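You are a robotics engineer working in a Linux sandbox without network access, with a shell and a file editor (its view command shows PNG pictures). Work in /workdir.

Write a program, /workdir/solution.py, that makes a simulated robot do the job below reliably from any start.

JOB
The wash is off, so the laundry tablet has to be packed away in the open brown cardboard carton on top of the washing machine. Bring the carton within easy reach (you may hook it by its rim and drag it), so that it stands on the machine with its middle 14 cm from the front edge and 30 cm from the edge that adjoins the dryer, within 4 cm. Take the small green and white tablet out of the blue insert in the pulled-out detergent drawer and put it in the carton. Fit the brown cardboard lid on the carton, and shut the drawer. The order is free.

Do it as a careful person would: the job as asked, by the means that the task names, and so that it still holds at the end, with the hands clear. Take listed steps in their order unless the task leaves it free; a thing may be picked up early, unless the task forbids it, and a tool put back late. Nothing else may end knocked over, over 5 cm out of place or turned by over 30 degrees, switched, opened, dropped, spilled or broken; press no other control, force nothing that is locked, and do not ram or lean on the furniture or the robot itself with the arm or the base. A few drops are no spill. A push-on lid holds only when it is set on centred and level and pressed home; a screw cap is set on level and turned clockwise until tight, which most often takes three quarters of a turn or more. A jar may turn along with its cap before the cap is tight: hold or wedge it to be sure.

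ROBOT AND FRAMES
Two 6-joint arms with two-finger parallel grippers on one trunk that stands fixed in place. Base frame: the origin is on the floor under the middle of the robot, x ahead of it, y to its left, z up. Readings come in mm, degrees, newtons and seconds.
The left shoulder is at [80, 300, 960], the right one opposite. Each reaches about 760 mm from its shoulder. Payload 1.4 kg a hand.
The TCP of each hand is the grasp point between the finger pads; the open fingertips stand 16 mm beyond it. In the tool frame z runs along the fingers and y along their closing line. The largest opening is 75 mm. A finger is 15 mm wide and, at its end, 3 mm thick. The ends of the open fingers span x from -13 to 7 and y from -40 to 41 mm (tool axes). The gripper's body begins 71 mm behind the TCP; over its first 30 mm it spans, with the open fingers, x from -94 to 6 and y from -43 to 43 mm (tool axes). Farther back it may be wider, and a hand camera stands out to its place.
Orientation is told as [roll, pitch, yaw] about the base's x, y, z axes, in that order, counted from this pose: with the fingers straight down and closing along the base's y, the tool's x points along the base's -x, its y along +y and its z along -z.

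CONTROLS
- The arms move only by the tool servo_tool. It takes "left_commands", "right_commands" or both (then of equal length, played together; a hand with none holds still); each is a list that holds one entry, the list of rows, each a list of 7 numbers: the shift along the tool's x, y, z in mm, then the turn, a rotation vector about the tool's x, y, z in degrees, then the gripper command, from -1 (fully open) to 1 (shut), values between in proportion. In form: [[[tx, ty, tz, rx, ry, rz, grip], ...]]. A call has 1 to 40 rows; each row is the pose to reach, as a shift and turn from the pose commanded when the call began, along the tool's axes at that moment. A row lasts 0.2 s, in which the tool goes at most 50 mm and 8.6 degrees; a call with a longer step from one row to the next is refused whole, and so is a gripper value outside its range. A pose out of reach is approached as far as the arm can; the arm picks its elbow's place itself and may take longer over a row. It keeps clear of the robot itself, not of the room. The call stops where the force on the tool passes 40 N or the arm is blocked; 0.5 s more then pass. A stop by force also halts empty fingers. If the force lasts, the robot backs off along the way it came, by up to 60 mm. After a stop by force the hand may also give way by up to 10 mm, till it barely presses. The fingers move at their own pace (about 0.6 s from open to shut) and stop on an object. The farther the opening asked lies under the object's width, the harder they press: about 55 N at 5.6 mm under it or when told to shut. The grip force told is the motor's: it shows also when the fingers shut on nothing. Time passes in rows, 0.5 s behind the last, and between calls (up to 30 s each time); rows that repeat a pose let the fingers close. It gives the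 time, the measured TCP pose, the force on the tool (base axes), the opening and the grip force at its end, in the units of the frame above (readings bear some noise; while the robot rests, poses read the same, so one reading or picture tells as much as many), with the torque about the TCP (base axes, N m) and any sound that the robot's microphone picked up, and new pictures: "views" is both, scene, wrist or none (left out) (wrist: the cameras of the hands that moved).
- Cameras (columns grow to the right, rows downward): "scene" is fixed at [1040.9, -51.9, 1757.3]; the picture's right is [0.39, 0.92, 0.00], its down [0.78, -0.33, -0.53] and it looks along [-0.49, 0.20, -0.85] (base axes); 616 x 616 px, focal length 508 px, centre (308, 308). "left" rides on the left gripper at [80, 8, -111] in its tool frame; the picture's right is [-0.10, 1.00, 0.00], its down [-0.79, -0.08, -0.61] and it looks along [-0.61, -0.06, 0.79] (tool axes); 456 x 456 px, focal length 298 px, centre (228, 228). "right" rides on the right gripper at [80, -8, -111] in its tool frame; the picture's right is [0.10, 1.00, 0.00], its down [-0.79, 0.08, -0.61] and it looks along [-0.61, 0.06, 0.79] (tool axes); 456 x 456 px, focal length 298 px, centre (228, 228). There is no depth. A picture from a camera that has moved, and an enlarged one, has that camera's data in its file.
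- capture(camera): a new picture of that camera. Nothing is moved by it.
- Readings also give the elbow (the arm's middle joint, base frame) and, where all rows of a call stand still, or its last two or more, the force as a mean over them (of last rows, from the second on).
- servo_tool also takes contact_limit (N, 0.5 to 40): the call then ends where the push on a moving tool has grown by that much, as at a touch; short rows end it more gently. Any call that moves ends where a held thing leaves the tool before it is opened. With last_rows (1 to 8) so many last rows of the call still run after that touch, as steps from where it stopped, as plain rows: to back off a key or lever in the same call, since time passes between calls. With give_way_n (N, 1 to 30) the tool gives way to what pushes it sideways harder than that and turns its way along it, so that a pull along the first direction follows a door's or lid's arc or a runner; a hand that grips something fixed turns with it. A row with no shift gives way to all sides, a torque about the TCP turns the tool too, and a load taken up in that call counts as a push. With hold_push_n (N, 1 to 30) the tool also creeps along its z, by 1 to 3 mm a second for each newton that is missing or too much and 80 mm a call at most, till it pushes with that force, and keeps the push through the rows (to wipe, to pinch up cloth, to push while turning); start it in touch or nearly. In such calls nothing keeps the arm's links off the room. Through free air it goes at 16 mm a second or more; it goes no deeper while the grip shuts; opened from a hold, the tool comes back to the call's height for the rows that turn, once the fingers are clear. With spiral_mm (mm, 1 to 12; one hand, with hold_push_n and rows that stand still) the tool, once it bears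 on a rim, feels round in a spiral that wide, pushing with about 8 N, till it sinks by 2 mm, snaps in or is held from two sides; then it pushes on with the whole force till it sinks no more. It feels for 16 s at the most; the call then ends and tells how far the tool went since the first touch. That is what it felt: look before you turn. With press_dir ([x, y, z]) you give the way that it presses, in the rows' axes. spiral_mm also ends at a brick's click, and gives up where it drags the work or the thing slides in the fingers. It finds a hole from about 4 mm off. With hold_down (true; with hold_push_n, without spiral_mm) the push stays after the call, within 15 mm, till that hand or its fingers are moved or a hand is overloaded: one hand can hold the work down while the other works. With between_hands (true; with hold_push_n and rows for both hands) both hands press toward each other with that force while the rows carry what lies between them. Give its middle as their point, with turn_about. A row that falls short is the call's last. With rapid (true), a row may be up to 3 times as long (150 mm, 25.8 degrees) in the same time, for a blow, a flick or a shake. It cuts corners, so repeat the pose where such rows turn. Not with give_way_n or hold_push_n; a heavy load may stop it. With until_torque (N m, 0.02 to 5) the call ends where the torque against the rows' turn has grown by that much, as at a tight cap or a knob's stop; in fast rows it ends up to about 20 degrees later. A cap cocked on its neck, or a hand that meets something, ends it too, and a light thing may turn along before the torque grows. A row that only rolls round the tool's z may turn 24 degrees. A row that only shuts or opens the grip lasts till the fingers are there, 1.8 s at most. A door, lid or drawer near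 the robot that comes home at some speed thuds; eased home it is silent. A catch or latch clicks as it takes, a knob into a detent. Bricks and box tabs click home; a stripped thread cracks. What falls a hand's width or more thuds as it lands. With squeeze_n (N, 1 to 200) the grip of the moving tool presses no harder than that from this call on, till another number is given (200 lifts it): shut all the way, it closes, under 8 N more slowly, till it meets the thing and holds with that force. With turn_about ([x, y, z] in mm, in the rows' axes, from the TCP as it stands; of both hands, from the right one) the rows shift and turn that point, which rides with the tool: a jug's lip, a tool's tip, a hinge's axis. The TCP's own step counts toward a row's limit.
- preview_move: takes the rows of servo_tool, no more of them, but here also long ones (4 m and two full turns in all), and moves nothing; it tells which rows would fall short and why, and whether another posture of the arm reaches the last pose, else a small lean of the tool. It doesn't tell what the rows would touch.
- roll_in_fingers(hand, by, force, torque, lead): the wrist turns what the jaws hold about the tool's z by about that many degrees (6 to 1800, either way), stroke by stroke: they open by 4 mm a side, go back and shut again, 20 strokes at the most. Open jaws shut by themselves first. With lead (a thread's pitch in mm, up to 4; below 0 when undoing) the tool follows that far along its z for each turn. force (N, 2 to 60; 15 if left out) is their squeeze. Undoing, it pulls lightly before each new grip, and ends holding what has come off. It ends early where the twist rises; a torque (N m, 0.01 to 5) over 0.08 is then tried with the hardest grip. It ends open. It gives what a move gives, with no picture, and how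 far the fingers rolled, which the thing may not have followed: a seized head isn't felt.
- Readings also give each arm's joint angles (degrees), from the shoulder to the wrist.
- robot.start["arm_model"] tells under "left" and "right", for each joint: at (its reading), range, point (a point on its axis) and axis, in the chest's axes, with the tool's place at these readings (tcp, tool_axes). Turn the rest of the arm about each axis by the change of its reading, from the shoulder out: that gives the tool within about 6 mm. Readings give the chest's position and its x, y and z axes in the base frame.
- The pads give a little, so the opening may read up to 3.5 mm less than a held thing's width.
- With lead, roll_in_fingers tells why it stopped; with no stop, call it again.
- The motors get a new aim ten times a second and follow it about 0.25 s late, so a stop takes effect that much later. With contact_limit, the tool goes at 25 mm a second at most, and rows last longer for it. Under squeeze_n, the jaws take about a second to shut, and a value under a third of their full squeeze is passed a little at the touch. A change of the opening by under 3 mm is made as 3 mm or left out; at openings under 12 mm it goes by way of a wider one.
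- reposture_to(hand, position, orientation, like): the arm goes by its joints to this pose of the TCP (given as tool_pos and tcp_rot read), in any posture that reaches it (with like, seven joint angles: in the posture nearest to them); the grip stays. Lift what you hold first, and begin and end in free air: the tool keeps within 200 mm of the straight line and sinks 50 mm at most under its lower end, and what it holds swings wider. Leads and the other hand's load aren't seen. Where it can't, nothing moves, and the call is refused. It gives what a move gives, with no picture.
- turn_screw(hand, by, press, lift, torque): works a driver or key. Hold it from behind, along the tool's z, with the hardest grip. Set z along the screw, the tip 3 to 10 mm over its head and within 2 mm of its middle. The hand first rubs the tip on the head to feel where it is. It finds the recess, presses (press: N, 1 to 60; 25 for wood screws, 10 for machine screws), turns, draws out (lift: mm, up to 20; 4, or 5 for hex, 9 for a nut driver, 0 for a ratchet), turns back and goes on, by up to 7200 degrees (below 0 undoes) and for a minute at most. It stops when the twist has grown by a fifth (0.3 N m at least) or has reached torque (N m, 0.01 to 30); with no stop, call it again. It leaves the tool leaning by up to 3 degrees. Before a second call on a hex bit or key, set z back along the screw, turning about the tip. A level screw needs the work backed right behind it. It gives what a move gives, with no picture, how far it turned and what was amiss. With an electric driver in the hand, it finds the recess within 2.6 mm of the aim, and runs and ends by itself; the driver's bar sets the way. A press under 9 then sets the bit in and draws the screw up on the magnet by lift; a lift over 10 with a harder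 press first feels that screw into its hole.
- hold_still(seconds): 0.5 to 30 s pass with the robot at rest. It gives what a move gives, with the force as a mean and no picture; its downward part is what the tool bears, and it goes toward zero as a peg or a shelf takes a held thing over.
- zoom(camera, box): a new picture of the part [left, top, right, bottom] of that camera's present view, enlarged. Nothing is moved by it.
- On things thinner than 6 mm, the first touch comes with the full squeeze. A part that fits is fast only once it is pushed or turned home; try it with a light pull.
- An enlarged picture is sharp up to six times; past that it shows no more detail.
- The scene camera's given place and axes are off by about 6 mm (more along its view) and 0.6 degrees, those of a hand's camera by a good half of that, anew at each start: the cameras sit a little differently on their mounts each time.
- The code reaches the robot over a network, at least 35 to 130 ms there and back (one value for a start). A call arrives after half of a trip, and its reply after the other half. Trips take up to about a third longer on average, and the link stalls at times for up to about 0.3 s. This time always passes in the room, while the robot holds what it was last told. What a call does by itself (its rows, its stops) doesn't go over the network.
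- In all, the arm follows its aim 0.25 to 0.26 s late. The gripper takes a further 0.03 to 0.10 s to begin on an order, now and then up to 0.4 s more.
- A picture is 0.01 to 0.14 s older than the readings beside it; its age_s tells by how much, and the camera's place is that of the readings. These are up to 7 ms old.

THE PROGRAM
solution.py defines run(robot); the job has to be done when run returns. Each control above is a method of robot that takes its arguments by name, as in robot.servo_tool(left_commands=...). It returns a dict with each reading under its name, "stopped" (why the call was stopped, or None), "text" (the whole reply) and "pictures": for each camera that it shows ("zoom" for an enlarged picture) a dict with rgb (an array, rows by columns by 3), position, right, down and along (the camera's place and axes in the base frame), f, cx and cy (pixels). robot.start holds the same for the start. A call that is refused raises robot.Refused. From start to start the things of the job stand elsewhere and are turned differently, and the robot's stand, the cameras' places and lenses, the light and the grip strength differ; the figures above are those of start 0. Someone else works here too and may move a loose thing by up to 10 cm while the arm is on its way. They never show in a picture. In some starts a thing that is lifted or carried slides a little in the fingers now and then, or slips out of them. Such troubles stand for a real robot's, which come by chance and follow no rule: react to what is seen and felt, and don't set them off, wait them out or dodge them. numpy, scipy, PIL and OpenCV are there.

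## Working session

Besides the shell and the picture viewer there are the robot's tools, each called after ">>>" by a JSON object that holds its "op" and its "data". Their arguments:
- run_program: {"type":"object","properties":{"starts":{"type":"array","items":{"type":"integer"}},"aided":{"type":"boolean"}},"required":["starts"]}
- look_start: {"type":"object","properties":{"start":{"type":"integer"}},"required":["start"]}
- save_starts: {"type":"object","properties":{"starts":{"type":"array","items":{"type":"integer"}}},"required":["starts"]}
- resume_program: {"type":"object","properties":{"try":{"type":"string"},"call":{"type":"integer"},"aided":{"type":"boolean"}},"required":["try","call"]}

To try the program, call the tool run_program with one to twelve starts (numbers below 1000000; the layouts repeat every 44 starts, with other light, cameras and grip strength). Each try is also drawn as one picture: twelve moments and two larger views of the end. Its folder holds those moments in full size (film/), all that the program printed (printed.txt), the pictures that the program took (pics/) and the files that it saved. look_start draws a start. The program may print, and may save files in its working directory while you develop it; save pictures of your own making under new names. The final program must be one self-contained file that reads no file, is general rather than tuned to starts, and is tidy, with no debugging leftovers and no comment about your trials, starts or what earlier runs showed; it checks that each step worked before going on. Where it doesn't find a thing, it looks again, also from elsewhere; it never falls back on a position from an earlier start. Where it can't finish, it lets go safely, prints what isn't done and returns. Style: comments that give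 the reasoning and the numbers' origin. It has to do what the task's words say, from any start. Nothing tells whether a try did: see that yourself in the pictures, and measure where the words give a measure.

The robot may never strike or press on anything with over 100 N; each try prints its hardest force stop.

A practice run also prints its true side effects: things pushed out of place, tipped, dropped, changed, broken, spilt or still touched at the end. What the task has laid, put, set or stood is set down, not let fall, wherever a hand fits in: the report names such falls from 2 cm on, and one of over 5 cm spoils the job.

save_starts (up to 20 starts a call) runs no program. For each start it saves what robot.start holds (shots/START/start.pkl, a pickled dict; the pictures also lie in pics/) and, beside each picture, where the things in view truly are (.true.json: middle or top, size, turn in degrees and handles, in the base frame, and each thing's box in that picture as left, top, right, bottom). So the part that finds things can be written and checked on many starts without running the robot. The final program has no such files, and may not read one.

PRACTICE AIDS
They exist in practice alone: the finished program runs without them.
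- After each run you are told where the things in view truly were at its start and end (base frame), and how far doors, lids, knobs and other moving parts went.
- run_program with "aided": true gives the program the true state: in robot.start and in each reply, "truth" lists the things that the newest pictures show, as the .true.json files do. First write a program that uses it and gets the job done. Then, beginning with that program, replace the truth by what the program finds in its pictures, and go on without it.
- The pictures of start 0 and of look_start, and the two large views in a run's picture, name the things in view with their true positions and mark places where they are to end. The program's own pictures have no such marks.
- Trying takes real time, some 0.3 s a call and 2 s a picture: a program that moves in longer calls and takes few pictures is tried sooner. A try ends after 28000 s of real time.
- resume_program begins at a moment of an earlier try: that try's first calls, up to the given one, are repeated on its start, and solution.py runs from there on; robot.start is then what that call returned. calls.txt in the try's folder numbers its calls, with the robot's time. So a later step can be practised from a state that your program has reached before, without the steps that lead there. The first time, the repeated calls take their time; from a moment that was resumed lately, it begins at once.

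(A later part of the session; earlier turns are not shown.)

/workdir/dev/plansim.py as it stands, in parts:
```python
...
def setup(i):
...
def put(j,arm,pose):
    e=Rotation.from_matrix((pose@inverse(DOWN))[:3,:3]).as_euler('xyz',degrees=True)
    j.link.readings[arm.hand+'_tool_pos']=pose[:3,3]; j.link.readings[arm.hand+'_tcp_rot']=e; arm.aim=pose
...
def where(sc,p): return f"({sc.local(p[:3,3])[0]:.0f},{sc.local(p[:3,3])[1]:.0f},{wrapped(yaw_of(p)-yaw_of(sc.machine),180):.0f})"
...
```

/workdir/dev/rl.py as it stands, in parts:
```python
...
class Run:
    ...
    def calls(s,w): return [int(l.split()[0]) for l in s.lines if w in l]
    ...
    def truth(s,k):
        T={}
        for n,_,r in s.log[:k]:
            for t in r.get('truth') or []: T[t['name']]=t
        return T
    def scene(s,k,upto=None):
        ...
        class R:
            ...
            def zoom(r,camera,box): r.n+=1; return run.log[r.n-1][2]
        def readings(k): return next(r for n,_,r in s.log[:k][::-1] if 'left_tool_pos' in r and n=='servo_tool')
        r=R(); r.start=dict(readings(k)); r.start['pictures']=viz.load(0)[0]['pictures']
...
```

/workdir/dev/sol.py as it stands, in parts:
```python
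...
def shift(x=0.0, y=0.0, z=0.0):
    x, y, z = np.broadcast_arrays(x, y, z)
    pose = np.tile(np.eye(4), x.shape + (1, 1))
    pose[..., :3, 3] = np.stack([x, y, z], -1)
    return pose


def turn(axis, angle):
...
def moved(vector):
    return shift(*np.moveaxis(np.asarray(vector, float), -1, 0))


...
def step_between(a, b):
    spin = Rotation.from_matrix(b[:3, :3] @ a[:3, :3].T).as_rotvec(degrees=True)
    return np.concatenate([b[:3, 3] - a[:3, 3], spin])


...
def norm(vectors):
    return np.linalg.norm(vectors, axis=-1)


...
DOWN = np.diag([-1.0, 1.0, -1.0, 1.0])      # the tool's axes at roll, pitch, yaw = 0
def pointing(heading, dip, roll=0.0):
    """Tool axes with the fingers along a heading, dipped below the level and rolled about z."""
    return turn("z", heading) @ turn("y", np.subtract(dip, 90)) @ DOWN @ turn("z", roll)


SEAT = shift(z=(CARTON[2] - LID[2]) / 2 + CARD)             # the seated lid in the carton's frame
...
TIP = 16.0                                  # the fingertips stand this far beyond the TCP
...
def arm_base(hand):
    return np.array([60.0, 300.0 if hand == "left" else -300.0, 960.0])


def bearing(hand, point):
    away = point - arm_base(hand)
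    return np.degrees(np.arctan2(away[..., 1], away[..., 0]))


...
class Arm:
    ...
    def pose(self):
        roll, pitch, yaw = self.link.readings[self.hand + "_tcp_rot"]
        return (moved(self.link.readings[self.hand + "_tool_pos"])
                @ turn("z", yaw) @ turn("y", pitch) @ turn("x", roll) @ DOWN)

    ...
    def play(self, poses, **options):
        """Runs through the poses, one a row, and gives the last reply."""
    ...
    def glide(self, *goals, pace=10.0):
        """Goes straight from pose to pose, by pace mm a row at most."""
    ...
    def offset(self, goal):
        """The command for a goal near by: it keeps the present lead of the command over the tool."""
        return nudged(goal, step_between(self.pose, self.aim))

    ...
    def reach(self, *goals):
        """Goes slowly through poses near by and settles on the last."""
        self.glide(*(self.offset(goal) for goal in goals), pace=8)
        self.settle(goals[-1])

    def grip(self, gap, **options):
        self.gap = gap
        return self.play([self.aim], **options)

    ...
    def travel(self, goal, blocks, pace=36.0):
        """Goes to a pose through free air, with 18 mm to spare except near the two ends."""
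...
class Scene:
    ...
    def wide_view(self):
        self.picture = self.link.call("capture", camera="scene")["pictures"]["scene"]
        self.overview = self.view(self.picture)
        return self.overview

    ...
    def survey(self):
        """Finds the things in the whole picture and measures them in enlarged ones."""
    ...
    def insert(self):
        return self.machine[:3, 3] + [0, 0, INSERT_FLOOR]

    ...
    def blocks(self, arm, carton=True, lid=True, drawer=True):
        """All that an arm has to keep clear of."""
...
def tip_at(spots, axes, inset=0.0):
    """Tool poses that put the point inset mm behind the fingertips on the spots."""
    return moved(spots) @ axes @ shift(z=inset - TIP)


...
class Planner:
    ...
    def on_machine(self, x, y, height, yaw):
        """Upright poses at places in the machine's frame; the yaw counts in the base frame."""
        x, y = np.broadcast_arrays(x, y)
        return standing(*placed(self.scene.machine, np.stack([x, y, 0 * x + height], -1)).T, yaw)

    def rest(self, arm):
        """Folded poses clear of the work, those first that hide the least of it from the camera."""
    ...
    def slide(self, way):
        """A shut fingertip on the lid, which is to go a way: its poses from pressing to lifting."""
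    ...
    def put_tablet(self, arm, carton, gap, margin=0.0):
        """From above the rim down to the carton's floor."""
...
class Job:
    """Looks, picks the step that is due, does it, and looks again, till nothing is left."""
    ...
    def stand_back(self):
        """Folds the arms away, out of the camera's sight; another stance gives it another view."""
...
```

```bash
cd /workdir/runs/015_start1 && sed -n '46,86p;128,142p' trace.txt | grep -v "view" | sed 's/tablet ([^)]*)//; s/.glide.play//; s/ gap [0-9. ]*//' | cut -c1-215
```

```text
46 press_lid.pressing.visit.grip.play l x1 t215.3 [274.4, 299.9, 1090.6] [0.0, -35.4, 0.0] F[2.1, 0.6, 1.9]
47 press_lid.pressing.visit.travel.play l x14 t218.7 [648.1, 200.9, 996.0] [37.8, -0.4, -99.4] F[-12.9, 3.9, -3.1]
49 press_lid.pressing.reach l x3 t219.9 [652.7, 196.2, 978.3] [38.6, -0.2, -99.7] F[4.1, -0.6, 2.7]
50 press_lid.pressing.reach.settle l x1 t220.7 [652.2, 196.9, 974.3] [38.2, 0.4, -100.1] F[1.0, -0.4, 1.3]
51 press_lid.pressing l x5 t222.2 [662.1, 197.2, 966.4] [41.9, 0.7, -99.7] F[6.9, -0.5, 6.2]carton ([692.0, 208.0, 898.0], 121.0, 0) lid ([694.0, 208.0, 936.0], -59.0, 0)
52 press_lid.pressing l x1 t223.0 [662.1, 197.2, 966.4] [41.9, 0.7, -99.7] F[5.7, -2.2, 4.4]
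53 press_lid.pressing.visit l x4 t224.4 [651.8, 199.9, 994.4] [38.1, 0.5, -99.9] F[-12.8, 3.3, -4.4]lid ([692.0, 208.0, 936.0], -59.0, 0)
54 stand_back.travel.play l x14 t227.8 [273.3, 299.9, 1089.4] [0.2, -35.6, -0.3] F[1.5, -0.7, 1.8]
57 slide_lid.pressing.visit.grip.play l x1 t230.0 [273.3, 299.9, 1089.4] [0.2, -35.6, -0.3] F[1.5, -2.7, 2.8]
58 slide_lid.pressing.visit.travel.play l x14 t233.4 [654.6, 202.3, 992.8] [-37.7, -0.3, 81.0] F[-8.2, 0.8, -3.1]
60 slide_lid.pressing.reach l x3 t234.6 [663.5, 194.4, 984.9] [-39.0, 0.1, 80.9] F[1.0, 0.5, 0.6]
61 slide_lid.pressing.reach.settle l x1 t235.4 [661.0, 196.4, 969.8] [-37.8, 0.1, 80.8] F[-1.0, 0.1, 1.6]
62 slide_lid.pressing.reach.settle l x1 t236.1 [660.4, 195.6, 970.3] [-37.7, 0.1, 80.8] F[-2.7, -1.3, -1.4]
63 slide_lid.pressing.reach.settle l x1 t237.0 [659.8, 196.9, 973.3] [-37.6, 0.1, 80.9] F[2.1, -0.7, -0.9]
64 slide_lid.pressing l x4 t238.3 [665.3, 196.7, 962.2] [-39.6, 0.1, 80.8] F[6.2, 0.3, 3.3]carton ([694.0, 208.0, 898.0], 121.0, 0) lid ([695.0, 207.0, 936.0], -59.0, 0)
65 slide_lid l x11 t241.1 [609.7, 214.9, 961.4] [-40.6, 0.2, 80.7] F[6.7, -1.7, 2.8]carton ([688.0, 209.0, 898.0], 121.0, 0) lid ([686.0, 210.0, 936.0], -59.0, 0)
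67 slide_lid.pressing l x1 t241.9 [608.4, 213.2, 960.8] [-40.1, 0.2, 80.7] F[-5.6, 0.2, -1.0]carton ([687.0, 209.0, 898.0], 121.0, 0) lid ([685.0, 210.0, 936.0], -59.0, 0)
68 slide_lid.pressing.visit l x4 t243.3 [603.0, 214.2, 989.8] [-37.5, 0.3, 80.6] F[0.8, -0.6, -2.7]
69 stand_back.travel.play l x12 t246.2 [271.5, 296.8, 1087.4] [-0.5, -35.8, 0.3] F[0.3, -1.5, 2.0]
72 slide_lid.pressing.visit.grip.play l x1 t249.0 [271.6, 296.8, 1087.4] [-0.5, -35.8, 0.3] F[0.8, -1.5, 1.8]
73 slide_lid.pressing.visit.travel.play l x14 t252.3 [650.5, 197.9, 994.5] [-37.6, -0.2, 80.8] F[-3.1, 1.4, -1.3]
75 slide_lid.pressing.reach l x3 t253.6 [659.9, 199.2, 981.8] [-38.8, -0.1, 81.0] F[-1.0, 0.2, 0.8]
76 slide_lid.pressing.reach.settle l x1 t254.4 [657.2, 199.7, 968.2] [-37.8, 0.2, 80.9] F[-6.0, -0.1, -1.6]
77 slide_lid.pressing.reach.settle l x1 t255.2 [654.5, 198.1, 966.9] [-37.1, 0.2, 80.8] F[-0.5, -0.1, -1.3]
78 slide_lid.pressing.reach.settle l x1 t256.0 [655.5, 198.5, 969.4] [-37.4, 0.2, 80.8] F[-3.7, 0.0, -2.8]
79 slide_lid.pressing l x4 t257.3 [658.2, 197.7, 961.7] [-40.1, -0.1, 80.8] F[6.7, -1.3, 3.3]carton ([688.0, 209.0, 898.0], 121.0, 0) lid ([686.0, 210.0, 936.0], -59.0, 0)
80 slide_lid l x11 t260.1 [606.7, 215.3, 961.4] [-40.8, -0.3, 80.9] F[7.1, -0.7, 2.0]carton ([682.0, 210.0, 898.0], 120.0, 0) lid ([680.0, 211.0, 936.0], -60.0, 0)
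82 slide_lid.pressing l x1 t260.9 [606.3, 214.9, 961.1] [-40.4, -0.3, 80.9] F[-4.1, -0.5, -1.2]
83 slide_lid.pressing.visit l x4 t262.3 [605.5, 214.5, 1003.8] [-39.0, -0.1, 80.8] F[-4.2, -0.1, -2.9]
84 stand_back.travel.play l x12 t265.2 [272.8, 301.9, 1090.6] [-0.1, -35.4, 0.1] F[1.2, -1.3, 1.3]
129 slide_lid.pressing.visit.grip.play l x1 t325.6 [272.4, 297.2, 1089.7] [-0.1, -35.5, 0.1] F[2.1, -1.0, 3.2]
130 slide_lid.pressing.visit.travel.play l x14 t328.9 [658.2, 219.6, 996.7] [-37.8, -0.4, 82.7] F[-0.2, 1.5, 0.9]
132 slide_lid.pressing.reach l x3 t330.2 [660.1, 215.2, 968.6] [-37.6, 0.1, 82.7] F[7.6, 0.0, 2.1]
133 slide_lid.pressing.reach.settle l x1 t330.9 [660.0, 214.0, 968.8] [-37.6, 0.3, 82.4] F[0.0, 0.5, -1.8]
134 slide_lid.pressing.reach.settle l x1 t331.7 [660.5, 216.0, 973.8] [-37.9, 0.2, 82.6] F[6.7, -0.2, 0.1]
135 slide_lid.pressing l x7 t333.7 [668.2, 212.9, 960.8] [-42.3, 0.0, 82.2] F[4.6, 0.6, 3.9]carton ([676.0, 212.0, 898.0], 120.0, 0) lid ([675.0, 213.0, 936.0], -60.0, 0)
136 slide_lid l x11 t336.4 [635.0, 223.2, 960.5] [-43.6, 0.1, 82.1] F[8.7, -0.5, 2.6]carton ([670.0, 213.0, 898.0], 121.0, 0) lid ([668.0, 214.0, 936.0], -59.0, 0)
138 slide_lid.pressing l x1 t337.3 [634.2, 221.2, 960.3] [-42.7, 0.1, 82.1] F[-7.0, 0.3, 0.1]carton ([670.0, 214.0, 898.0], 121.0, 0)
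139 slide_lid.pressing.visit l x5 t338.9 [625.0, 223.0, 1004.9] [-38.9, 0.1, 82.3] F[-10.6, -0.5, -6.2]
140 stand_back.travel.play l x12 t341.8 [274.1, 302.4, 1093.3] [0.0, -35.7, 0.3] F[1.0, -1.6, 2.0]
```

```bash
cd /workdir/dev && cat > exp.py <<'E'
import wrap
from wrap import *
def work(job):
    sc=job.scene; P=job.link.robot
    def C(): return np.array(P.T['lid']['centre'][:2])
    for push,roll,way in ((8,None,-35),(14,None,-35),(8,None,35),(8,0,-35),(8,90,-35)):
        job.stand_back(); sc.survey()
        seat=sc.carton@SEAT; arm=job.arms['left']; d=seat[:3,3]-arm_base('left'); d[2]=0; d/=norm(d)
        plan=job.planner.slide(np.array([seat,moved(way*d/2)@seat,moved(way*d)@seat])); before,*touch,_=plan.poses
        if roll is not None:
            spots=[(t@shift(z=TIP))[:3,3] for t in touch]; touch=[tip_at(s,pointing(bearing('left',spots[0]),45,roll)) for s in spots]; before=shift(z=30)@touch[0]
        arm.grip(0); arm.travel(before,sc.blocks(arm)); arm.reach(shift(z=14)@touch[0]); c0=C()
        cmd=[arm.offset(t) for t in touch]; arm.glide(cmd[0])
        down=list(arm.aim[:3,:3].T@[0,0,-1.]); p0=arm.pose
        r=arm.play([arm.aim]*20,hold_push_n=push,press_dir=down); print([l for l in r['text'].split('\n') if not l.startswith(('left_','right_','chest','time'))])
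        print('pressed',step_between(p0,arm.pose).round(1),arm.force,'carton',C()-c0); p0=arm.pose; c0=C()
        r=arm.play([moved(way*d*i/8)@arm.aim for i in range(1,9)],hold_push_n=push,press_dir=down); print([l for l in r['text'].split('\n') if not l.startswith(('left_','right_','chest','time'))])
        sc.wide_view(); print(push,roll,way,'slid',step_between(p0,arm.pose).round(1),arm.force,'carton',C()-c0)
        arm.glide(shift(z=90)@arm.aim); print('lead',step_between(arm.pose,arm.aim).round(1)); arm.aim=shift(z=5)@arm.pose
Job.work=work
run=wrap.run
E
cat > ../solution.py <<'E'
import sys
sys.path.insert(0,'/workdir/dev')
from exp import run
E
```

```text
(no output)
```

>>> {"op": "resume_program", "data": {"try": "015_start1", "call": 165, "aided": true}}

```text
start 1: the program crashed; ended at 306 s after 50 calls; force stops 0; side effects: none; picture: runs/016_start1/film.png
truly, at the start (base frame, mm): keepsake box middle [743.0, 327.0, 898.0], turned 96.0 degrees; washing machine top top [640.0, 310.0, 850.0], turned -90.0 degrees; laundry tablet middle [454.0, -8.0, 754.0], turned -90.0 degrees; keepsake box lid middle [467.0, 380.0, 862.0], turned -34.0 degrees; washing machine detergent drawer middle [454.0, -33.0, 763.0], slid to 170.0 (shut 0.0, open 170.0); detergent insert middle [454.0, -8.0, 766.0], turned 0.0 degrees; washing machine programme dial middle [632.0, 69.0, 779.0], turned to 0.0 degrees (shut 0.0, open 300.0)
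truly, at the end (base frame, mm): keepsake box middle [726.0, 208.0, 898.0], turned 125.0 degrees; keepsake box lid middle [725.0, 208.0, 936.0], turned -55.0 degrees; washing machine detergent drawer middle [454.0, 137.0, 763.0], slid to -0.0 (shut 0.0, open 170.0); laundry soap bar middle [860.0, 146.0, 864.0], turned -90.0 degrees; washing machine programme dial middle [632.0, 69.0, 779.0], turned to 0.0 degrees (shut 0.0, open 300.0); washing machine start key middle [827.0, 77.0, 775.0], slid to -0.0 (shut 0.0, open 2.0); washing machine power key middle [882.0, 77.0, 775.0], slid to -0.0 (shut 0.0, open 2.0)
truly, parts that move: washing machine detergent drawer slides from 0 (shut) to 170 (open) mm: 170 at the start, -0 to 170 on the way, -0 at the end; washing machine programme dial turns from 0 (shut) to 300 (open) degrees: 0 at the start, 0 to 0 on the way, 0 at the end; washing machine start key slides from 0 (shut) to 2 (open) mm: -0 at the start, -0 to -0 on the way, -0 at the end; washing machine power key slides from 0 (shut) to 2 (open) mm: -0 at the start, -0 to -0 on the way, -0 at the end; washing machine door turns from 0 (shut) to 125 (open) degrees: 0 at the start, 0 to 0 on the way, 0 at the end
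state 0.8 /workdir/runs/015_start1/states.pkl (227.8, 273.5, 300.0, 1089.3, 305.1, -299.5, 1017.9)
["left joints allow a turn about the tool's z of: [30.0, -210.0]"]
pressed [12.1 -0.8 -3.9 -0.4 -5.9  0.4] [ 3.4 -1.9  6.5] carton [12.  0.]
["left joints allow a turn about the tool's z of: [30.0, -210.0]"]
8 None -35 slid [-16.9   1.7  -1.3  -1.1  -5.1  -0.4] [ 7.1 -1.9  5.7] carton [0. 0.]
lead [ 0.5 -3.2 65.7 -0.6 -0.5 -0.2]
["left joints allow a turn about the tool's z of: [30.0, -210.0]"]
pressed [ 26.3  -1.3  -6.1  -0.8 -12.    0.4] [-2.2  0.1  8.5] carton [16.  0.]
["left joints allow a turn about the tool's z of: [30.0, -210.0]"]
14 None -35 slid [-8.9 -0.2 -3.7 -0.8 -7.5 -0.7] [ 6.5 -1.7  8. ] carton [0. 0.]
lead [-12.2   3.4  91.7   0.1   4.4   0.4]
["left joints allow a turn about the tool's z of: [30.0, -210.0]"]
pressed [ 8.9 -2.8 -4.7 -1.  -6.7  0.1] [0.3 0.9 6.2] carton [0. 0.]
["left joints allow a turn about the tool's z of: [30.0, -210.0]"]
8 None 35 slid [36.4 -7.  -1.2 -0.2 -2.9 -0. ] [-9.1  2.2  6. ] carton [15. -2.]
lead [11.7  0.1 87.2  0.2 -3.1 -0. ]
Traceback (most recent call last):
  File "/workdir/dev/wrap.py", line 61, in run
    try: job.work()
         ~~~~~~~~^^
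  File "/workdir/dev/exp.py", line 12, in work
    arm.grip(0); arm.travel(before,sc.blocks(arm)); arm.reach(shift(z=14)@touch[0]); c0=C()
                                                    ~~~~~~~~~^^^^^^^^^^^^^^^^^^^^^^
  File "/workdir/dev/sol.py", line 719, in reach
    self.settle(goals[-1])
    ~~~~~~~~~~~^^^^^^^^^^^
  File "/workdir/dev/sol.py", line 714, in settle
    raise Setback("something holds the hand back")
sol.Setback: something holds the hand back
```

```bash
cd /workdir/dev && cat > sl.py <<'E'
from rl import *
for d in sorted(glob.glob('/workdir/runs/0*/trace.txt')):
    name=d.split('/')[-2]
    if int(name[:3])<int(sys.argv[1]): continue
    try: r=Run(name)
    except Exception: continue
    for k in r.calls('slide_lid.glide.play'):
        n,a,rep=r.log[k-1]; h='left' if 'left_commands' in a else 'right'
        prev=next(x for n,_,x in r.log[:k-1][::-1] if n=='servo_tool')
        st=np.subtract(rep[h+'_tool_pos'],prev[h+'_tool_pos'])[:2]
        if norm(st)<18: continue
        ro,pi,ya=rep[h+'_tcp_rot']; R=turn('z',ya)@turn('y',pi)@turn('x',ro)@DOWN
        l0=r.truth(k-1)['keepsake box lid']['centre']; l1=r.truth(k)['keepsake box lid']['centre']; ls=np.subtract(l1,l0)[:2]
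        print(name,k,'closed' if l0[2]>900 else 'table ',f"dip{np.degrees(np.arcsin(-R[2,2])):.0f} xz{R[2,0]:.2f} yz{R[2,1]:.2f} step{norm(st):.0f} fwd{st@R[:2,2]/norm(st)/norm(R[:2,2]):.1f} follow{ls@st/(st@st):.2f} Fz{rep[h+'_wrist_force'][2]}")
E
python3 sl.py 8
```

```text
012_start0 72 table  dip72 xz-0.31 yz-0.02 step33 fwd-0.8 follow0.90 Fz8.2
012_start0 74 table  dip71 xz-0.32 yz-0.00 step32 fwd-0.9 follow0.99 Fz7.9
012_start1 89 table  dip74 xz-0.27 yz-0.00 step61 fwd-1.0 follow0.97 Fz3.9
012_start21 89 table  dip78 xz-0.20 yz0.03 step119 fwd0.0 follow0.96 Fz7.8
012_start21 91 table  dip78 xz-0.21 yz0.02 step20 fwd0.5 follow0.99 Fz7.6
012_start4 135 table  dip75 xz-0.26 yz0.03 step175 fwd-0.4 follow0.95 Fz5.1
012_start4 137 table  dip74 xz-0.27 yz0.02 step26 fwd-0.6 follow0.95 Fz7.5
012_start4 326 closed dip49 xz0.00 yz0.65 step28 fwd0.5 follow0.67 Fz1.1
012_start4 328 closed dip48 xz0.01 yz0.67 step19 fwd0.2 follow0.88 Fz3.3
012_start5 19 table  dip28 xz0.01 yz-0.89 step206 fwd-0.4 follow0.82 Fz0.6
012_start5 34 table  dip36 xz0.02 yz-0.81 step33 fwd-0.4 follow0.75 Fz1.8
012_start5 107 table  dip38 xz0.02 yz0.79 step46 fwd-0.9 follow0.17 Fz0.2
012_start5 124 table  dip36 xz0.02 yz0.80 step37 fwd-0.9 follow0.92 Fz0.5
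014_start1 117 closed dip26 xz-0.90 yz-0.00 step149 fwd-1.0 follow0.01 Fz-0.2
014_start1 130 closed dip25 xz-0.90 yz0.01 step148 fwd-1.0 follow0.01 Fz0.6
014_start1 145 closed dip26 xz-0.90 yz0.01 step149 fwd-1.0 follow0.00 Fz0.5
014_start1 160 closed dip26 xz-0.90 yz0.00 step151 fwd-1.0 follow0.01 Fz-0.5
014_start1 174 closed dip26 xz-0.90 yz0.01 step147 fwd-1.0 follow0.00 Fz-0.5
014_start1 186 closed dip25 xz-0.91 yz-0.00 step145 fwd-1.0 follow0.00 Fz-0.6
014_start1 201 closed dip26 xz-0.90 yz-0.00 step146 fwd-1.0 follow0.00 Fz-1.0
014_start1 214 closed dip26 xz-0.90 yz0.00 step148 fwd-1.0 follow0.01 Fz-0.6
014_start1 229 closed dip26 xz-0.90 yz-0.00 step148 fwd-1.0 follow0.01 Fz-0.6
014_start1 242 closed dip26 xz-0.90 yz0.01 step145 fwd-1.0 follow0.00 Fz-0.4
014_start1 257 closed dip26 xz-0.90 yz-0.00 step147 fwd-1.0 follow0.00 Fz-0.9
014_start1 270 closed dip26 xz-0.90 yz-0.00 step145 fwd-1.0 follow0.00 Fz-0.7
014_start1 284 closed dip26 xz-0.90 yz0.00 step146 fwd-1.0 follow0.01 Fz-1.2
014_start1 299 closed dip25 xz-0.90 yz0.01 step148 fwd-1.0 follow0.00 Fz0.5
014_start1 312 closed dip26 xz-0.90 yz0.00 step145 fwd-1.0 follow0.01 Fz-0.9
014_start1 326 closed dip26 xz-0.90 yz0.00 step146 fwd-1.0 follow0.01 Fz-1.0
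014_start1 339 closed dip26 xz-0.90 yz-0.00 step146 fwd-1.0 follow0.01 Fz-0.7
014_start1 354 closed dip40 xz-0.01 yz-0.76 step143 fwd-0.9 follow0.04 Fz-0.5
014_start1 369 closed dip40 xz0.00 yz0.76 step139 fwd-1.0 follow0.03 Fz-0.6
014_start1 384 closed dip41 xz0.00 yz0.75 step138 fwd-1.0 follow0.04 Fz0.0
014_start1 399 closed dip42 xz0.00 yz0.75 step136 fwd-1.0 follow0.04 Fz-0.5
014_start1 414 closed dip41 xz0.00 yz0.75 step129 fwd-1.0 follow0.05 Fz0.1
014_start1 427 closed dip40 xz0.01 yz0.76 step120 fwd-1.0 follow0.32 Fz-1.7
014_start1 441 closed dip35 xz0.01 yz0.82 step67 fwd-1.0 follow0.26 Fz2.2
014_start1 453 closed dip47 xz0.01 yz0.69 step53 fwd-1.0 follow0.49 Fz2.8
014_start1 455 closed dip48 xz0.01 yz0.66 step51 fwd-0.9 follow0.98 Fz2.7
014_start1 467 closed dip47 xz0.01 yz0.68 step38 fwd-1.0 follow0.24 Fz2.3
014_start1 469 closed dip47 xz0.01 yz0.68 step47 fwd-1.0 follow0.85 Fz2.3
015_start1 65 closed dip49 xz0.00 yz-0.65 step59 fwd-1.0 follow0.16 Fz2.8
015_start1 80 closed dip49 xz-0.01 yz-0.65 step54 fwd-1.0 follow0.11 Fz2.0
015_start1 93 closed dip34 xz-0.83 yz-0.00 step50 fwd-1.0 follow0.00 Fz4.6
015_start1 108 closed dip46 xz0.00 yz0.69 step48 fwd-1.0 follow0.36 Fz2.6
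015_start1 122 closed dip46 xz0.00 yz-0.69 step38 fwd-1.0 follow0.32 Fz2.3
015_start1 136 closed dip46 xz0.00 yz-0.69 step35 fwd-1.0 follow0.20 Fz2.6
015_start1 150 closed dip45 xz0.01 yz-0.70 step31 fwd-1.0 follow0.51 Fz3.1
015_start1 165 closed dip45 xz0.01 yz0.71 step24 fwd-1.0 follow0.39 Fz3.4
015_start1 178 closed dip45 xz0.01 yz-0.70 step28 fwd-1.0 follow0.34 Fz2.9
015_start1 192 closed dip46 xz0.01 yz-0.70 step30 fwd-1.0 follow0.33 Fz3.1
015_start1 204 closed dip45 xz0.01 yz-0.71 step28 fwd-1.0 follow0.43 Fz3.0
015_start1 216 closed dip45 xz0.01 yz-0.71 step29 fwd-1.0 follow0.38 Fz2.9
015_start1 231 closed dip46 xz0.01 yz-0.70 step28 fwd-1.0 follow0.26 Fz3.1
```

```bash
cd /workdir/dev && cat > t6.py <<'E'
from plansim import *
for i in (2,26,13):
    j=setup(i); sc=j.scene; pl=j.planner
    for a in j.arms.values(): put(j,a,pl.rest(a)[0])
    picks=[p for p in map(pl.pick_tablet,j.arms.values())]; print(i,[(round(p[0].cost),p[1],p[2]) if np.isfinite(p[0].cost) else None for p in picks],where(sc,sc.carton),where(sc,sc.lid),sc.soap and where(sc,sc.soap[0]))
    arm=j.arms['right']; gap=picks[1][1]+16; lid=sc.lid; sc.lid=None
    for v in (150,174,200,230):
        print(' v',v,end=': ')
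        for u in (-60,-45,-13,19,51,83):
            c=[pl.put_tablet(arm,pl.on_machine([u],[v],TOP+48,yaw)[0],gap,4).cost for yaw in range(0,180,30)]
            print(u,'/'.join('-' if x==np.inf else str(int(x)) for x in c),end='  ')
        print()
E
OMP_NUM_THREADS=1 python3 t6.py; cat o1.txt o2.txt | grep -E "^(2|26|13) "
```

```text
2 [None, (7, np.float64(28.0), 20)] (221,357,-37) (-35,415,-75) None
 v 150: -60 -/10/8/-/11/11  -45 -/10/7/14/18/17  -13 -/18/-/-/-/-  19 -/-/-/-/-/-  51 -/-/-/-/-/-  83 -/-/-/-/-/-  
 v 174: -60 -/11/9/-/21/24  -45 -/12/14/-/-/-  -13 -/-/-/-/-/-  19 -/-/-/-/-/-  51 -/-/-/-/-/-  83 -/-/-/-/-/-  
 v 200: -60 -/16/22/-/-/-  -45 -/-/-/-/-/-  -13 -/-/-/-/-/-  19 -/-/-/-/-/-  51 -/-/-/-/-/-  83 -/-/-/-/-/-  
 v 230: -60 -/-/-/-/-/-  -45 -/-/-/-/-/-  -13 -/-/-/-/-/-  19 -/-/-/-/-/-  51 -/-/-/-/-/-  83 -/-/-/-/-/-  
26 [None, (7, np.float64(28.0), 20)] (201,410,-3) (-23,469,71) None
 v 150: -60 -/10/8/-/11/11  -45 -/10/7/14/18/17  -13 -/18/-/-/-/-  19 -/-/-/-/-/-  51 -/-/-/-/-/-  83 -/-/-/-/-/-  
 v 174: -60 -/11/9/-/21/24  -45 -/12/14/-/-/-  -13 -/-/-/-/-/-  19 -/-/-/-/-/-  51 -/-/-/-/-/-  83 -/-/-/-/-/-  
 v 200: -60 -/16/22/-/-/-  -45 -/-/-/-/-/-  -13 -/-/-/-/-/-  19 -/-/-/-/-/-  51 -/-/-/-/-/-  83 -/-/-/-/-/-  
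 v 230: -60 -/-/-/-/-/-  -45 -/-/-/-/-/-  -13 -/-/-/-/-/-  19 -/-/-/-/-/-  51 -/-/-/-/-/-  83 -/-/-/-/-/-  
13 [(17, np.float64(40.0), 20), (5, np.float64(28.0), 20)] (254,316,20) (5,286,46) None
 v 150: -60 -/9/8/-/11/10  -45 -/9/8/-/11/9  -13 -/10/8/-/10/11  19 18/10/11/26/-/-  51 -/-/-/-/-/-  83 -/-/-/-/-/-  
 v 174: -60 -/9/9/-/11/10  -45 -/11/9/-/11/10  -13 -/11/9/-/19/21  19 -/19/-/-/-/-  51 -/-/-/-/-/-  83 -/-/-/-/-/-  
 v 200: -60 -/10/10/-/13/21  -45 -/10/10/-/-/25  -13 -/14/19/-/-/-  19 -/-/-/-/-/-  51 -/-/-/-/-/-  83 -/-/-/-/-/-  
 v 230: -60 -/10/11/-/-/25  -45 -/17/17/-/-/-  -13 -/-/-/-/-/-  19 -/-/-/-/-/-  51 -/-/-/-/-/-  83 -/-/-/-/-/-  
2 0s carton(221,357,-37) lid(-35,415,-75) M[ 554. -108.] | slide 11 (-20,190,-75) l c1 dip65 q[37, -6, 13] | FAIL no way is found to bring tablet and carton together
26 1s carton(201,410,-3) lid(-23,469,71) M[ 554. -108.] | slide 11 (-60,230,71) l c0 dip78 q[64, -3, 14] | FAIL no way is found to bring tablet and carton together
13 5s carton(254,316,20) lid(5,286,46) M[ 504. -108.] | slide 11 (-40,230,46) l c0 dip78 q[61, -1, 4] | slide 11 (-60,250,47) l c0 dip78 q[58, 0, -1] | FAIL no way is found to bring tablet and carton together
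```

```bash
cd /workdir; wc -l src/*.py; cat src/10_head.py src/20_arm.py
```

```text
  155 src/10_head.py
  126 src/20_arm.py
  337 src/30_vision.py
  159 src/40_motion.py
  328 src/50_scene.py
  327 src/60_plan.py
  424 src/70_job.py
 1856 total
"""Pack the laundry tablet away in the carton on the washing machine.

The scene camera finds the machine, the carton, the lid, the soap and the tablet by fitting
their outlines to the picture.  Every hand pose is then chosen by a search over a kinematic
and a collision model of the arms, so nothing depends on where the robot stands.

The lid is wider than the grip and lies closed side up.  It is therefore slid part way over an
edge of the machine and taken there between its top and the foot of its skirt.  It has only 1 mm
of play on the carton, less than the soft arms can keep to, so the carton itself guides it: the
lid is laid on overhanging toward the hand, drawn sideways against one wall till its skirt falls
over the other too, and then pushed home like a sliding lid.

Lengths are in mm and angles in degrees.  A pose is a 4 x 4 matrix; stacks of them are worked
on at once.
"""
import itertools
from collections import namedtuple
from contextlib import contextmanager

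import cv2
import numpy as np
from scipy.ndimage import gaussian_filter1d
from scipy.spatial.transform import Rotation

# Outer sizes of the loose things; each thing's frame lies at its middle.
CARTON = np.array([192.0, 132.0, 96.0])
LID = np.array([200.0, 140.0, 25.0])
SOAP = np.array([80.0, 52.0, 28.0])
TABLET = np.array([40.0, 28.0, 18.0])
CARD = 3.0                                  # thickness of the cardboard
BEVEL = 1.8                                 # its folds are round, so a top face ends this much sooner

# The machine's frame lies on the floor under the middle of the pulled-out insert; x runs along
# the front toward the dryer and y toward the wall.  Figures are triangulated from pictures.
TOP = 850.0                                 # height of the machine's top
RIM = TOP + CARTON[2]
LEFT, RIGHT, FRONT, BACK = -103.0, 473.0, 85.0, 554.0
SHOULDER = 98.0                             # the front edge is rounded; the flat top begins here
WALL = 600.0
INSERT_FLOOR, INSERT_RIM, INSERT_HALF = 745.0, 791.0, 55.0
PANEL_FACE, PANEL_TOP, PANEL_HALF = -83.0, 819.0, 85.0      # the open drawer's front
DRAWER_TRAVEL = 170.0
GOAL = np.array([RIGHT + 6 - 300, SHOULDER + 140])          # 6: that edge is rounded too
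GOAL_TOLERANCE = 40.0

# The robot's own cross beam, and its camera pole and column (x, radius, from z, to z).
BEAM = np.array([[-80.0, -434.0, 793.0], [161.0, 434.0, 859.0]])
POSTS = ((-46.0, 26.0, 900.0, 1400.0), (0.0, 85.0, 300.0, 600.0))
HANDS = ("left", "right")


class Setback(Exception):
    """A step didn't work out; the job looks again and plans anew."""


class Unseen(Setback):
    """Something isn't to be seen; the arms make way for another look."""


# ---------------------------------------------------------------- poses

def shift(x=0.0, y=0.0, z=0.0):
    x, y, z = np.broadcast_arrays(x, y, z)
    pose = np.tile(np.eye(4), x.shape + (1, 1))
    pose[..., :3, 3] = np.stack([x, y, z], -1)
    return pose


def turn(axis, angle):
    angle = np.radians(angle)
    i, j = {"x": (1, 2), "y": (2, 0), "z": (0, 1)}[axis]
    pose = np.tile(np.eye(4), np.shape(angle) + (1, 1))
    pose[..., i, i] = pose[..., j, j] = np.cos(angle)
    pose[..., j, i] = np.sin(angle)
    pose[..., i, j] = -np.sin(angle)
    return pose


def moved(vector):
    return shift(*np.moveaxis(np.asarray(vector, float), -1, 0))


def standing(x, y, z, yaw):
    return shift(x, y, z) @ turn("z", yaw)


def inverse(pose):
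    back = np.swapaxes(pose, -1, -2).copy()
    back[..., 3, :3] = 0
    back[..., :3, 3] = -np.einsum("...ji,...j->...i", pose[..., :3, :3], pose[..., :3, 3])
    return back


def placed(pose, points):
    return np.asarray(points, float) @ np.swapaxes(pose[..., :3, :3], -1, -2) + pose[..., None, :3, 3]


def nudged(pose, step):
    """The pose shifted by step[:3] and turned about its own origin by step[3:], in base axes."""
    out = pose.copy()
    out[:3, :3] = Rotation.from_rotvec(step[3:], degrees=True).as_matrix() @ pose[:3, :3]
    out[:3, 3] += step[:3]
    return out


def step_between(a, b):
    spin = Rotation.from_matrix(b[:3, :3] @ a[:3, :3].T).as_rotvec(degrees=True)
    return np.concatenate([b[:3, 3] - a[:3, 3], spin])


def yaw_of(pose):
    return np.degrees(np.arctan2(pose[..., 1, 0], pose[..., 0, 0]))


def tilt_of(pose):
    return np.degrees(np.arccos(np.clip(pose[..., 2, 2], -1, 1)))


def wrapped(angle, period=360.0):
    return (angle + period / 2) % period - period / 2


def norm(vectors):
    return np.linalg.norm(vectors, axis=-1)


def combinations(*axes):
    return [grid.ravel() for grid in np.meshgrid(*axes, indexing="ij")]


def corners(size):
    return np.array(list(itertools.product((-0.5, 0.5), repeat=3))) * size


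DOWN = np.diag([-1.0, 1.0, -1.0, 1.0])      # the tool's axes at roll, pitch, yaw = 0


def pointing(heading, dip, roll=0.0):
    """Tool axes with the fingers along a heading, dipped below the level and rolled about z."""
    return turn("z", heading) @ turn("y", np.subtract(dip, 90)) @ DOWN @ turn("z", roll)


SEAT = shift(z=(CARTON[2] - LID[2]) / 2 + CARD)             # the seated lid in the carton's frame
SKIRT = LID[2] - CARD


def askew(fall, offset, lift=0.0):
    """The lid off its seat, in the carton's frame; fall and offset are level vectors.

    It slopes by fall across the carton and lies lift above the rim at its lowest side or corner.
    """
    slope = np.degrees(np.arctan(fall / (CARTON - np.abs(offset))))
    corner = np.sign(fall) * CARTON / 2 + [0, 0, LID[2] / 2 - CARD]
    return (SEAT @ moved(corner + [0, 0, lift]) @ turn("y", slope[..., 0]) @ turn("x", -slope[..., 1])
            @ moved(offset - corner))
# ---------------------------------------------------------------- the arm's model

# Link lengths and offsets, read off robot.start["arm_model"].
UPPER_ARM, FOREARM, FOREARM_BEND, WRIST_LINK = 264.0, 252.2, 13.8, 74.2
HAND_LENGTH, FINGER_OFFSET, SHOULDER_OFFSET = 166.0, 44.6, 20.0
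TIP = 16.0                                  # the fingertips stand this far beyond the TCP
WIDEST = 75.0
HAND_CAMERA = shift(80, 0, -111) @ turn("y", -38) @ turn("z", 90)       # in the tool's frame
# Joints as used here: swing, shoulder, elbow, wrist pitch, wrist yaw, roll; left-turning for
# both arms.  The elbow stays bent and the wrist yaw short of its singular ends.
JOINT_LOW = np.array([-140.0, -80.0, 32.0, -88.0, -76.0, -118.0])
JOINT_HIGH = np.array([140.0, 118.0, 170.0, 88.0, 76.0, 118.0])


def arm_base(hand):
    return np.array([60.0, 300.0 if hand == "left" else -300.0, 960.0])


def bearing(hand, point):
    away = point - arm_base(hand)
    return np.degrees(np.arctan2(away[..., 1], away[..., 0]))


def arm_frames(hand, joints):
    """Frames at the elbow, the wrist's pitch axis, its yaw axis and the TCP."""
    swing, shoulder, elbow, pitch, yaw, roll = np.moveaxis(joints, -1, 0)
    at_elbow = (moved(arm_base(hand)) @ turn("z", swing) @ shift(SHOULDER_OFFSET)
                @ turn("y", shoulder) @ shift(z=UPPER_ARM))
    at_pitch = at_elbow @ turn("y", elbow - FOREARM_BEND) @ shift(z=FOREARM)
    at_yaw = at_pitch @ turn("y", pitch + FOREARM_BEND) @ shift(z=WRIST_LINK)
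    tool = at_yaw @ turn("x", -yaw) @ turn("z", roll) @ shift(FINGER_OFFSET, 0, HAND_LENGTH)
    return at_elbow, at_pitch, at_yaw, tool


def arm_joints(hand, tool):
    """The joints for a tool pose (elbow up); a pose out of reach gives a straight elbow."""
    wrist = placed(tool, [[-FINGER_OFFSET, 0, -HAND_LENGTH]])[..., 0, :] - arm_base(hand)
    swing = np.degrees(np.arctan2(wrist[..., 1], wrist[..., 0]))
    local = turn("z", -swing) @ tool
    yaw = np.degrees(np.arcsin(np.clip(local[..., 1, 2], -1, 1)))
    slope = np.arctan2(local[..., 0, 2], local[..., 2, 2]) % (2 * np.pi)
    out = norm(wrist[..., :2]) - SHOULDER_OFFSET - WRIST_LINK * np.sin(slope)
    up = wrist[..., 2] - WRIST_LINK * np.cos(slope)
    bend = np.arccos(np.clip((out ** 2 + up ** 2 - UPPER_ARM ** 2 - FOREARM ** 2)
                             / (2 * UPPER_ARM * FOREARM), -1, 1))
    shoulder = np.degrees(np.arctan2(out, up) - np.arctan2(FOREARM * np.sin(bend),
                                                           UPPER_ARM + FOREARM * np.cos(bend)))
    elbow, slope = np.degrees(bend) + FOREARM_BEND, np.degrees(slope)
    roll = yaw_of(turn("x", yaw) @ turn("y", -slope) @ local)
    return np.stack([swing, shoulder, elbow, slope - shoulder - elbow, yaw, roll], -1)


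def joint_slack(joints):
    return np.minimum(joints - JOINT_LOW, JOINT_HIGH - joints).min(-1)


# The hand as balls (x, y, z, radius) in the tool's frame, sized from enlarged pictures.  A finger
# is a flat plate inside and a wedge outside; its y counts from the inner face.
FINGER_BALLS = np.array([[-1, 2, 13, 3], [-3, 4, 4, 5], [0, 6, -8, 6], [-11, 5, -8, 6],
                         [-2, 8, -22, 8], [-19, 6, -22, 7], [-4, 10, -36, 10], [-30, 7, -37, 9],
                         [-5, 13, -52, 12], [-30, 10, -52, 11], [-55, 8, -53, 10], [-82, 7, -56, 10]], float)
BODY_BALLS = np.array([[x, y, -78, 17] for x in (-10, -44, -78) for y in (-27, 27)]
                      + [[-45, 0, z, 32] for z in (-105, -140, -175)]
                      + [[10, 0, -122, 10], [35, 0, -122, 10], [58, 0, -122, 10], [84, 0, -122, 19]], float)
FINGERS = range(2 * len(FINGER_BALLS))      # where these lie among an arm's balls
FINGER_ENDS = [i + k * len(FINGER_BALLS) for k in (0, 1) for i in range(6)]


def hand_balls(gap):
    finger = FINGER_BALLS + [0, gap / 2, 0, 0]
    return np.vstack([finger, finger * [1, -1, 1, 1], BODY_BALLS])


def arm_balls(hand, joints, gap):
    """Centres and radii of the balls that fill the hand and the arm."""
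    at_elbow, at_pitch, at_yaw, tool = arm_frames(hand, joints)
    parts = [(tool, hand_balls(gap)),
             (at_yaw, np.array([[-62, 0, -5, 44.0]])),
             (at_pitch, np.array([[0, 0, 0, 46], [0, 0, -65, 36], [0, 0, -125, 38], [0, 0, -185, 42.0]])),
             (at_elbow, np.array([[0, 0, 0, 58], [0, 0, -70, 40], [0, 0, -140, 38.0]]))]
    return (np.concatenate([placed(frame, balls[:, :3]) for frame, balls in parts], -2),
            np.concatenate([balls[:, 3] for _, balls in parts]))


# ---------------------------------------------------------------- obstacles

def block(low, high, frame=np.eye(4)):
    """An obstacle: the pose of a box's middle and its size."""
    low, high = np.array(low, float), np.array(high, float)
    return frame @ moved((low + high) / 2), high - low


def hollow(pose, size, wall):
    """The four walls and the floor of an open box."""
    x, y, z = size / 2
    return [block(low, high, pose) for low, high in (
        ((-x, -y, -z), (wall - x, y, z)), ((x - wall, -y, -z), (x, y, z)),
        ((-x, -y, -z), (x, wall - y, z)), ((-x, y - wall, -z), (x, y, z)),
        ((-x, -y, -z), (x, y, wall - z)))]


def distance_to(blocks, points):
    """Distance of points (..., n, 3) from the nearest block, negative inside."""
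    flat = np.ascontiguousarray(np.insert(np.float32(points).reshape(-1, 3), 3, 1, 1).T)
    nearest = np.full(flat.shape[1], np.inf, np.float32)
    for pose, size in blocks:
        over = np.abs(np.float32(inverse(pose)[:3]) @ flat) - np.float32(size[:, None] / 2)
        distance = np.sqrt((np.maximum(over, 0) ** 2).sum(0)) + np.minimum(over.max(0), 0)
        nearest = np.minimum(nearest, distance)
    return nearest.reshape(points.shape[:-1])


def hand_room(tools, blocks, gap, skip=()):
    """The least distance of the hand alone from the blocks."""
    balls = np.delete(hand_balls(gap), list(skip), 0)
    return (distance_to(blocks, placed(tools, balls[:, :3])) - balls[:, 3]).min(-1)


def footprint_gap(pose_a, size_a, pose_b, size_b):
    """The widest gap along any side's normal between two upright boxes, negative if they overlap."""
    gaps = []
    for one, size, other, other_size in ((pose_a, size_a, pose_b, size_b), (pose_b, size_b, pose_a, size_a)):
        seen = inverse(one) @ other
        reach = np.abs(seen[..., :2, :3]) @ (other_size / 2)
        gaps.append((np.abs(seen[..., :2, 3]) - reach - size[:2] / 2).max(-1))
    return np.maximum(*gaps)
```

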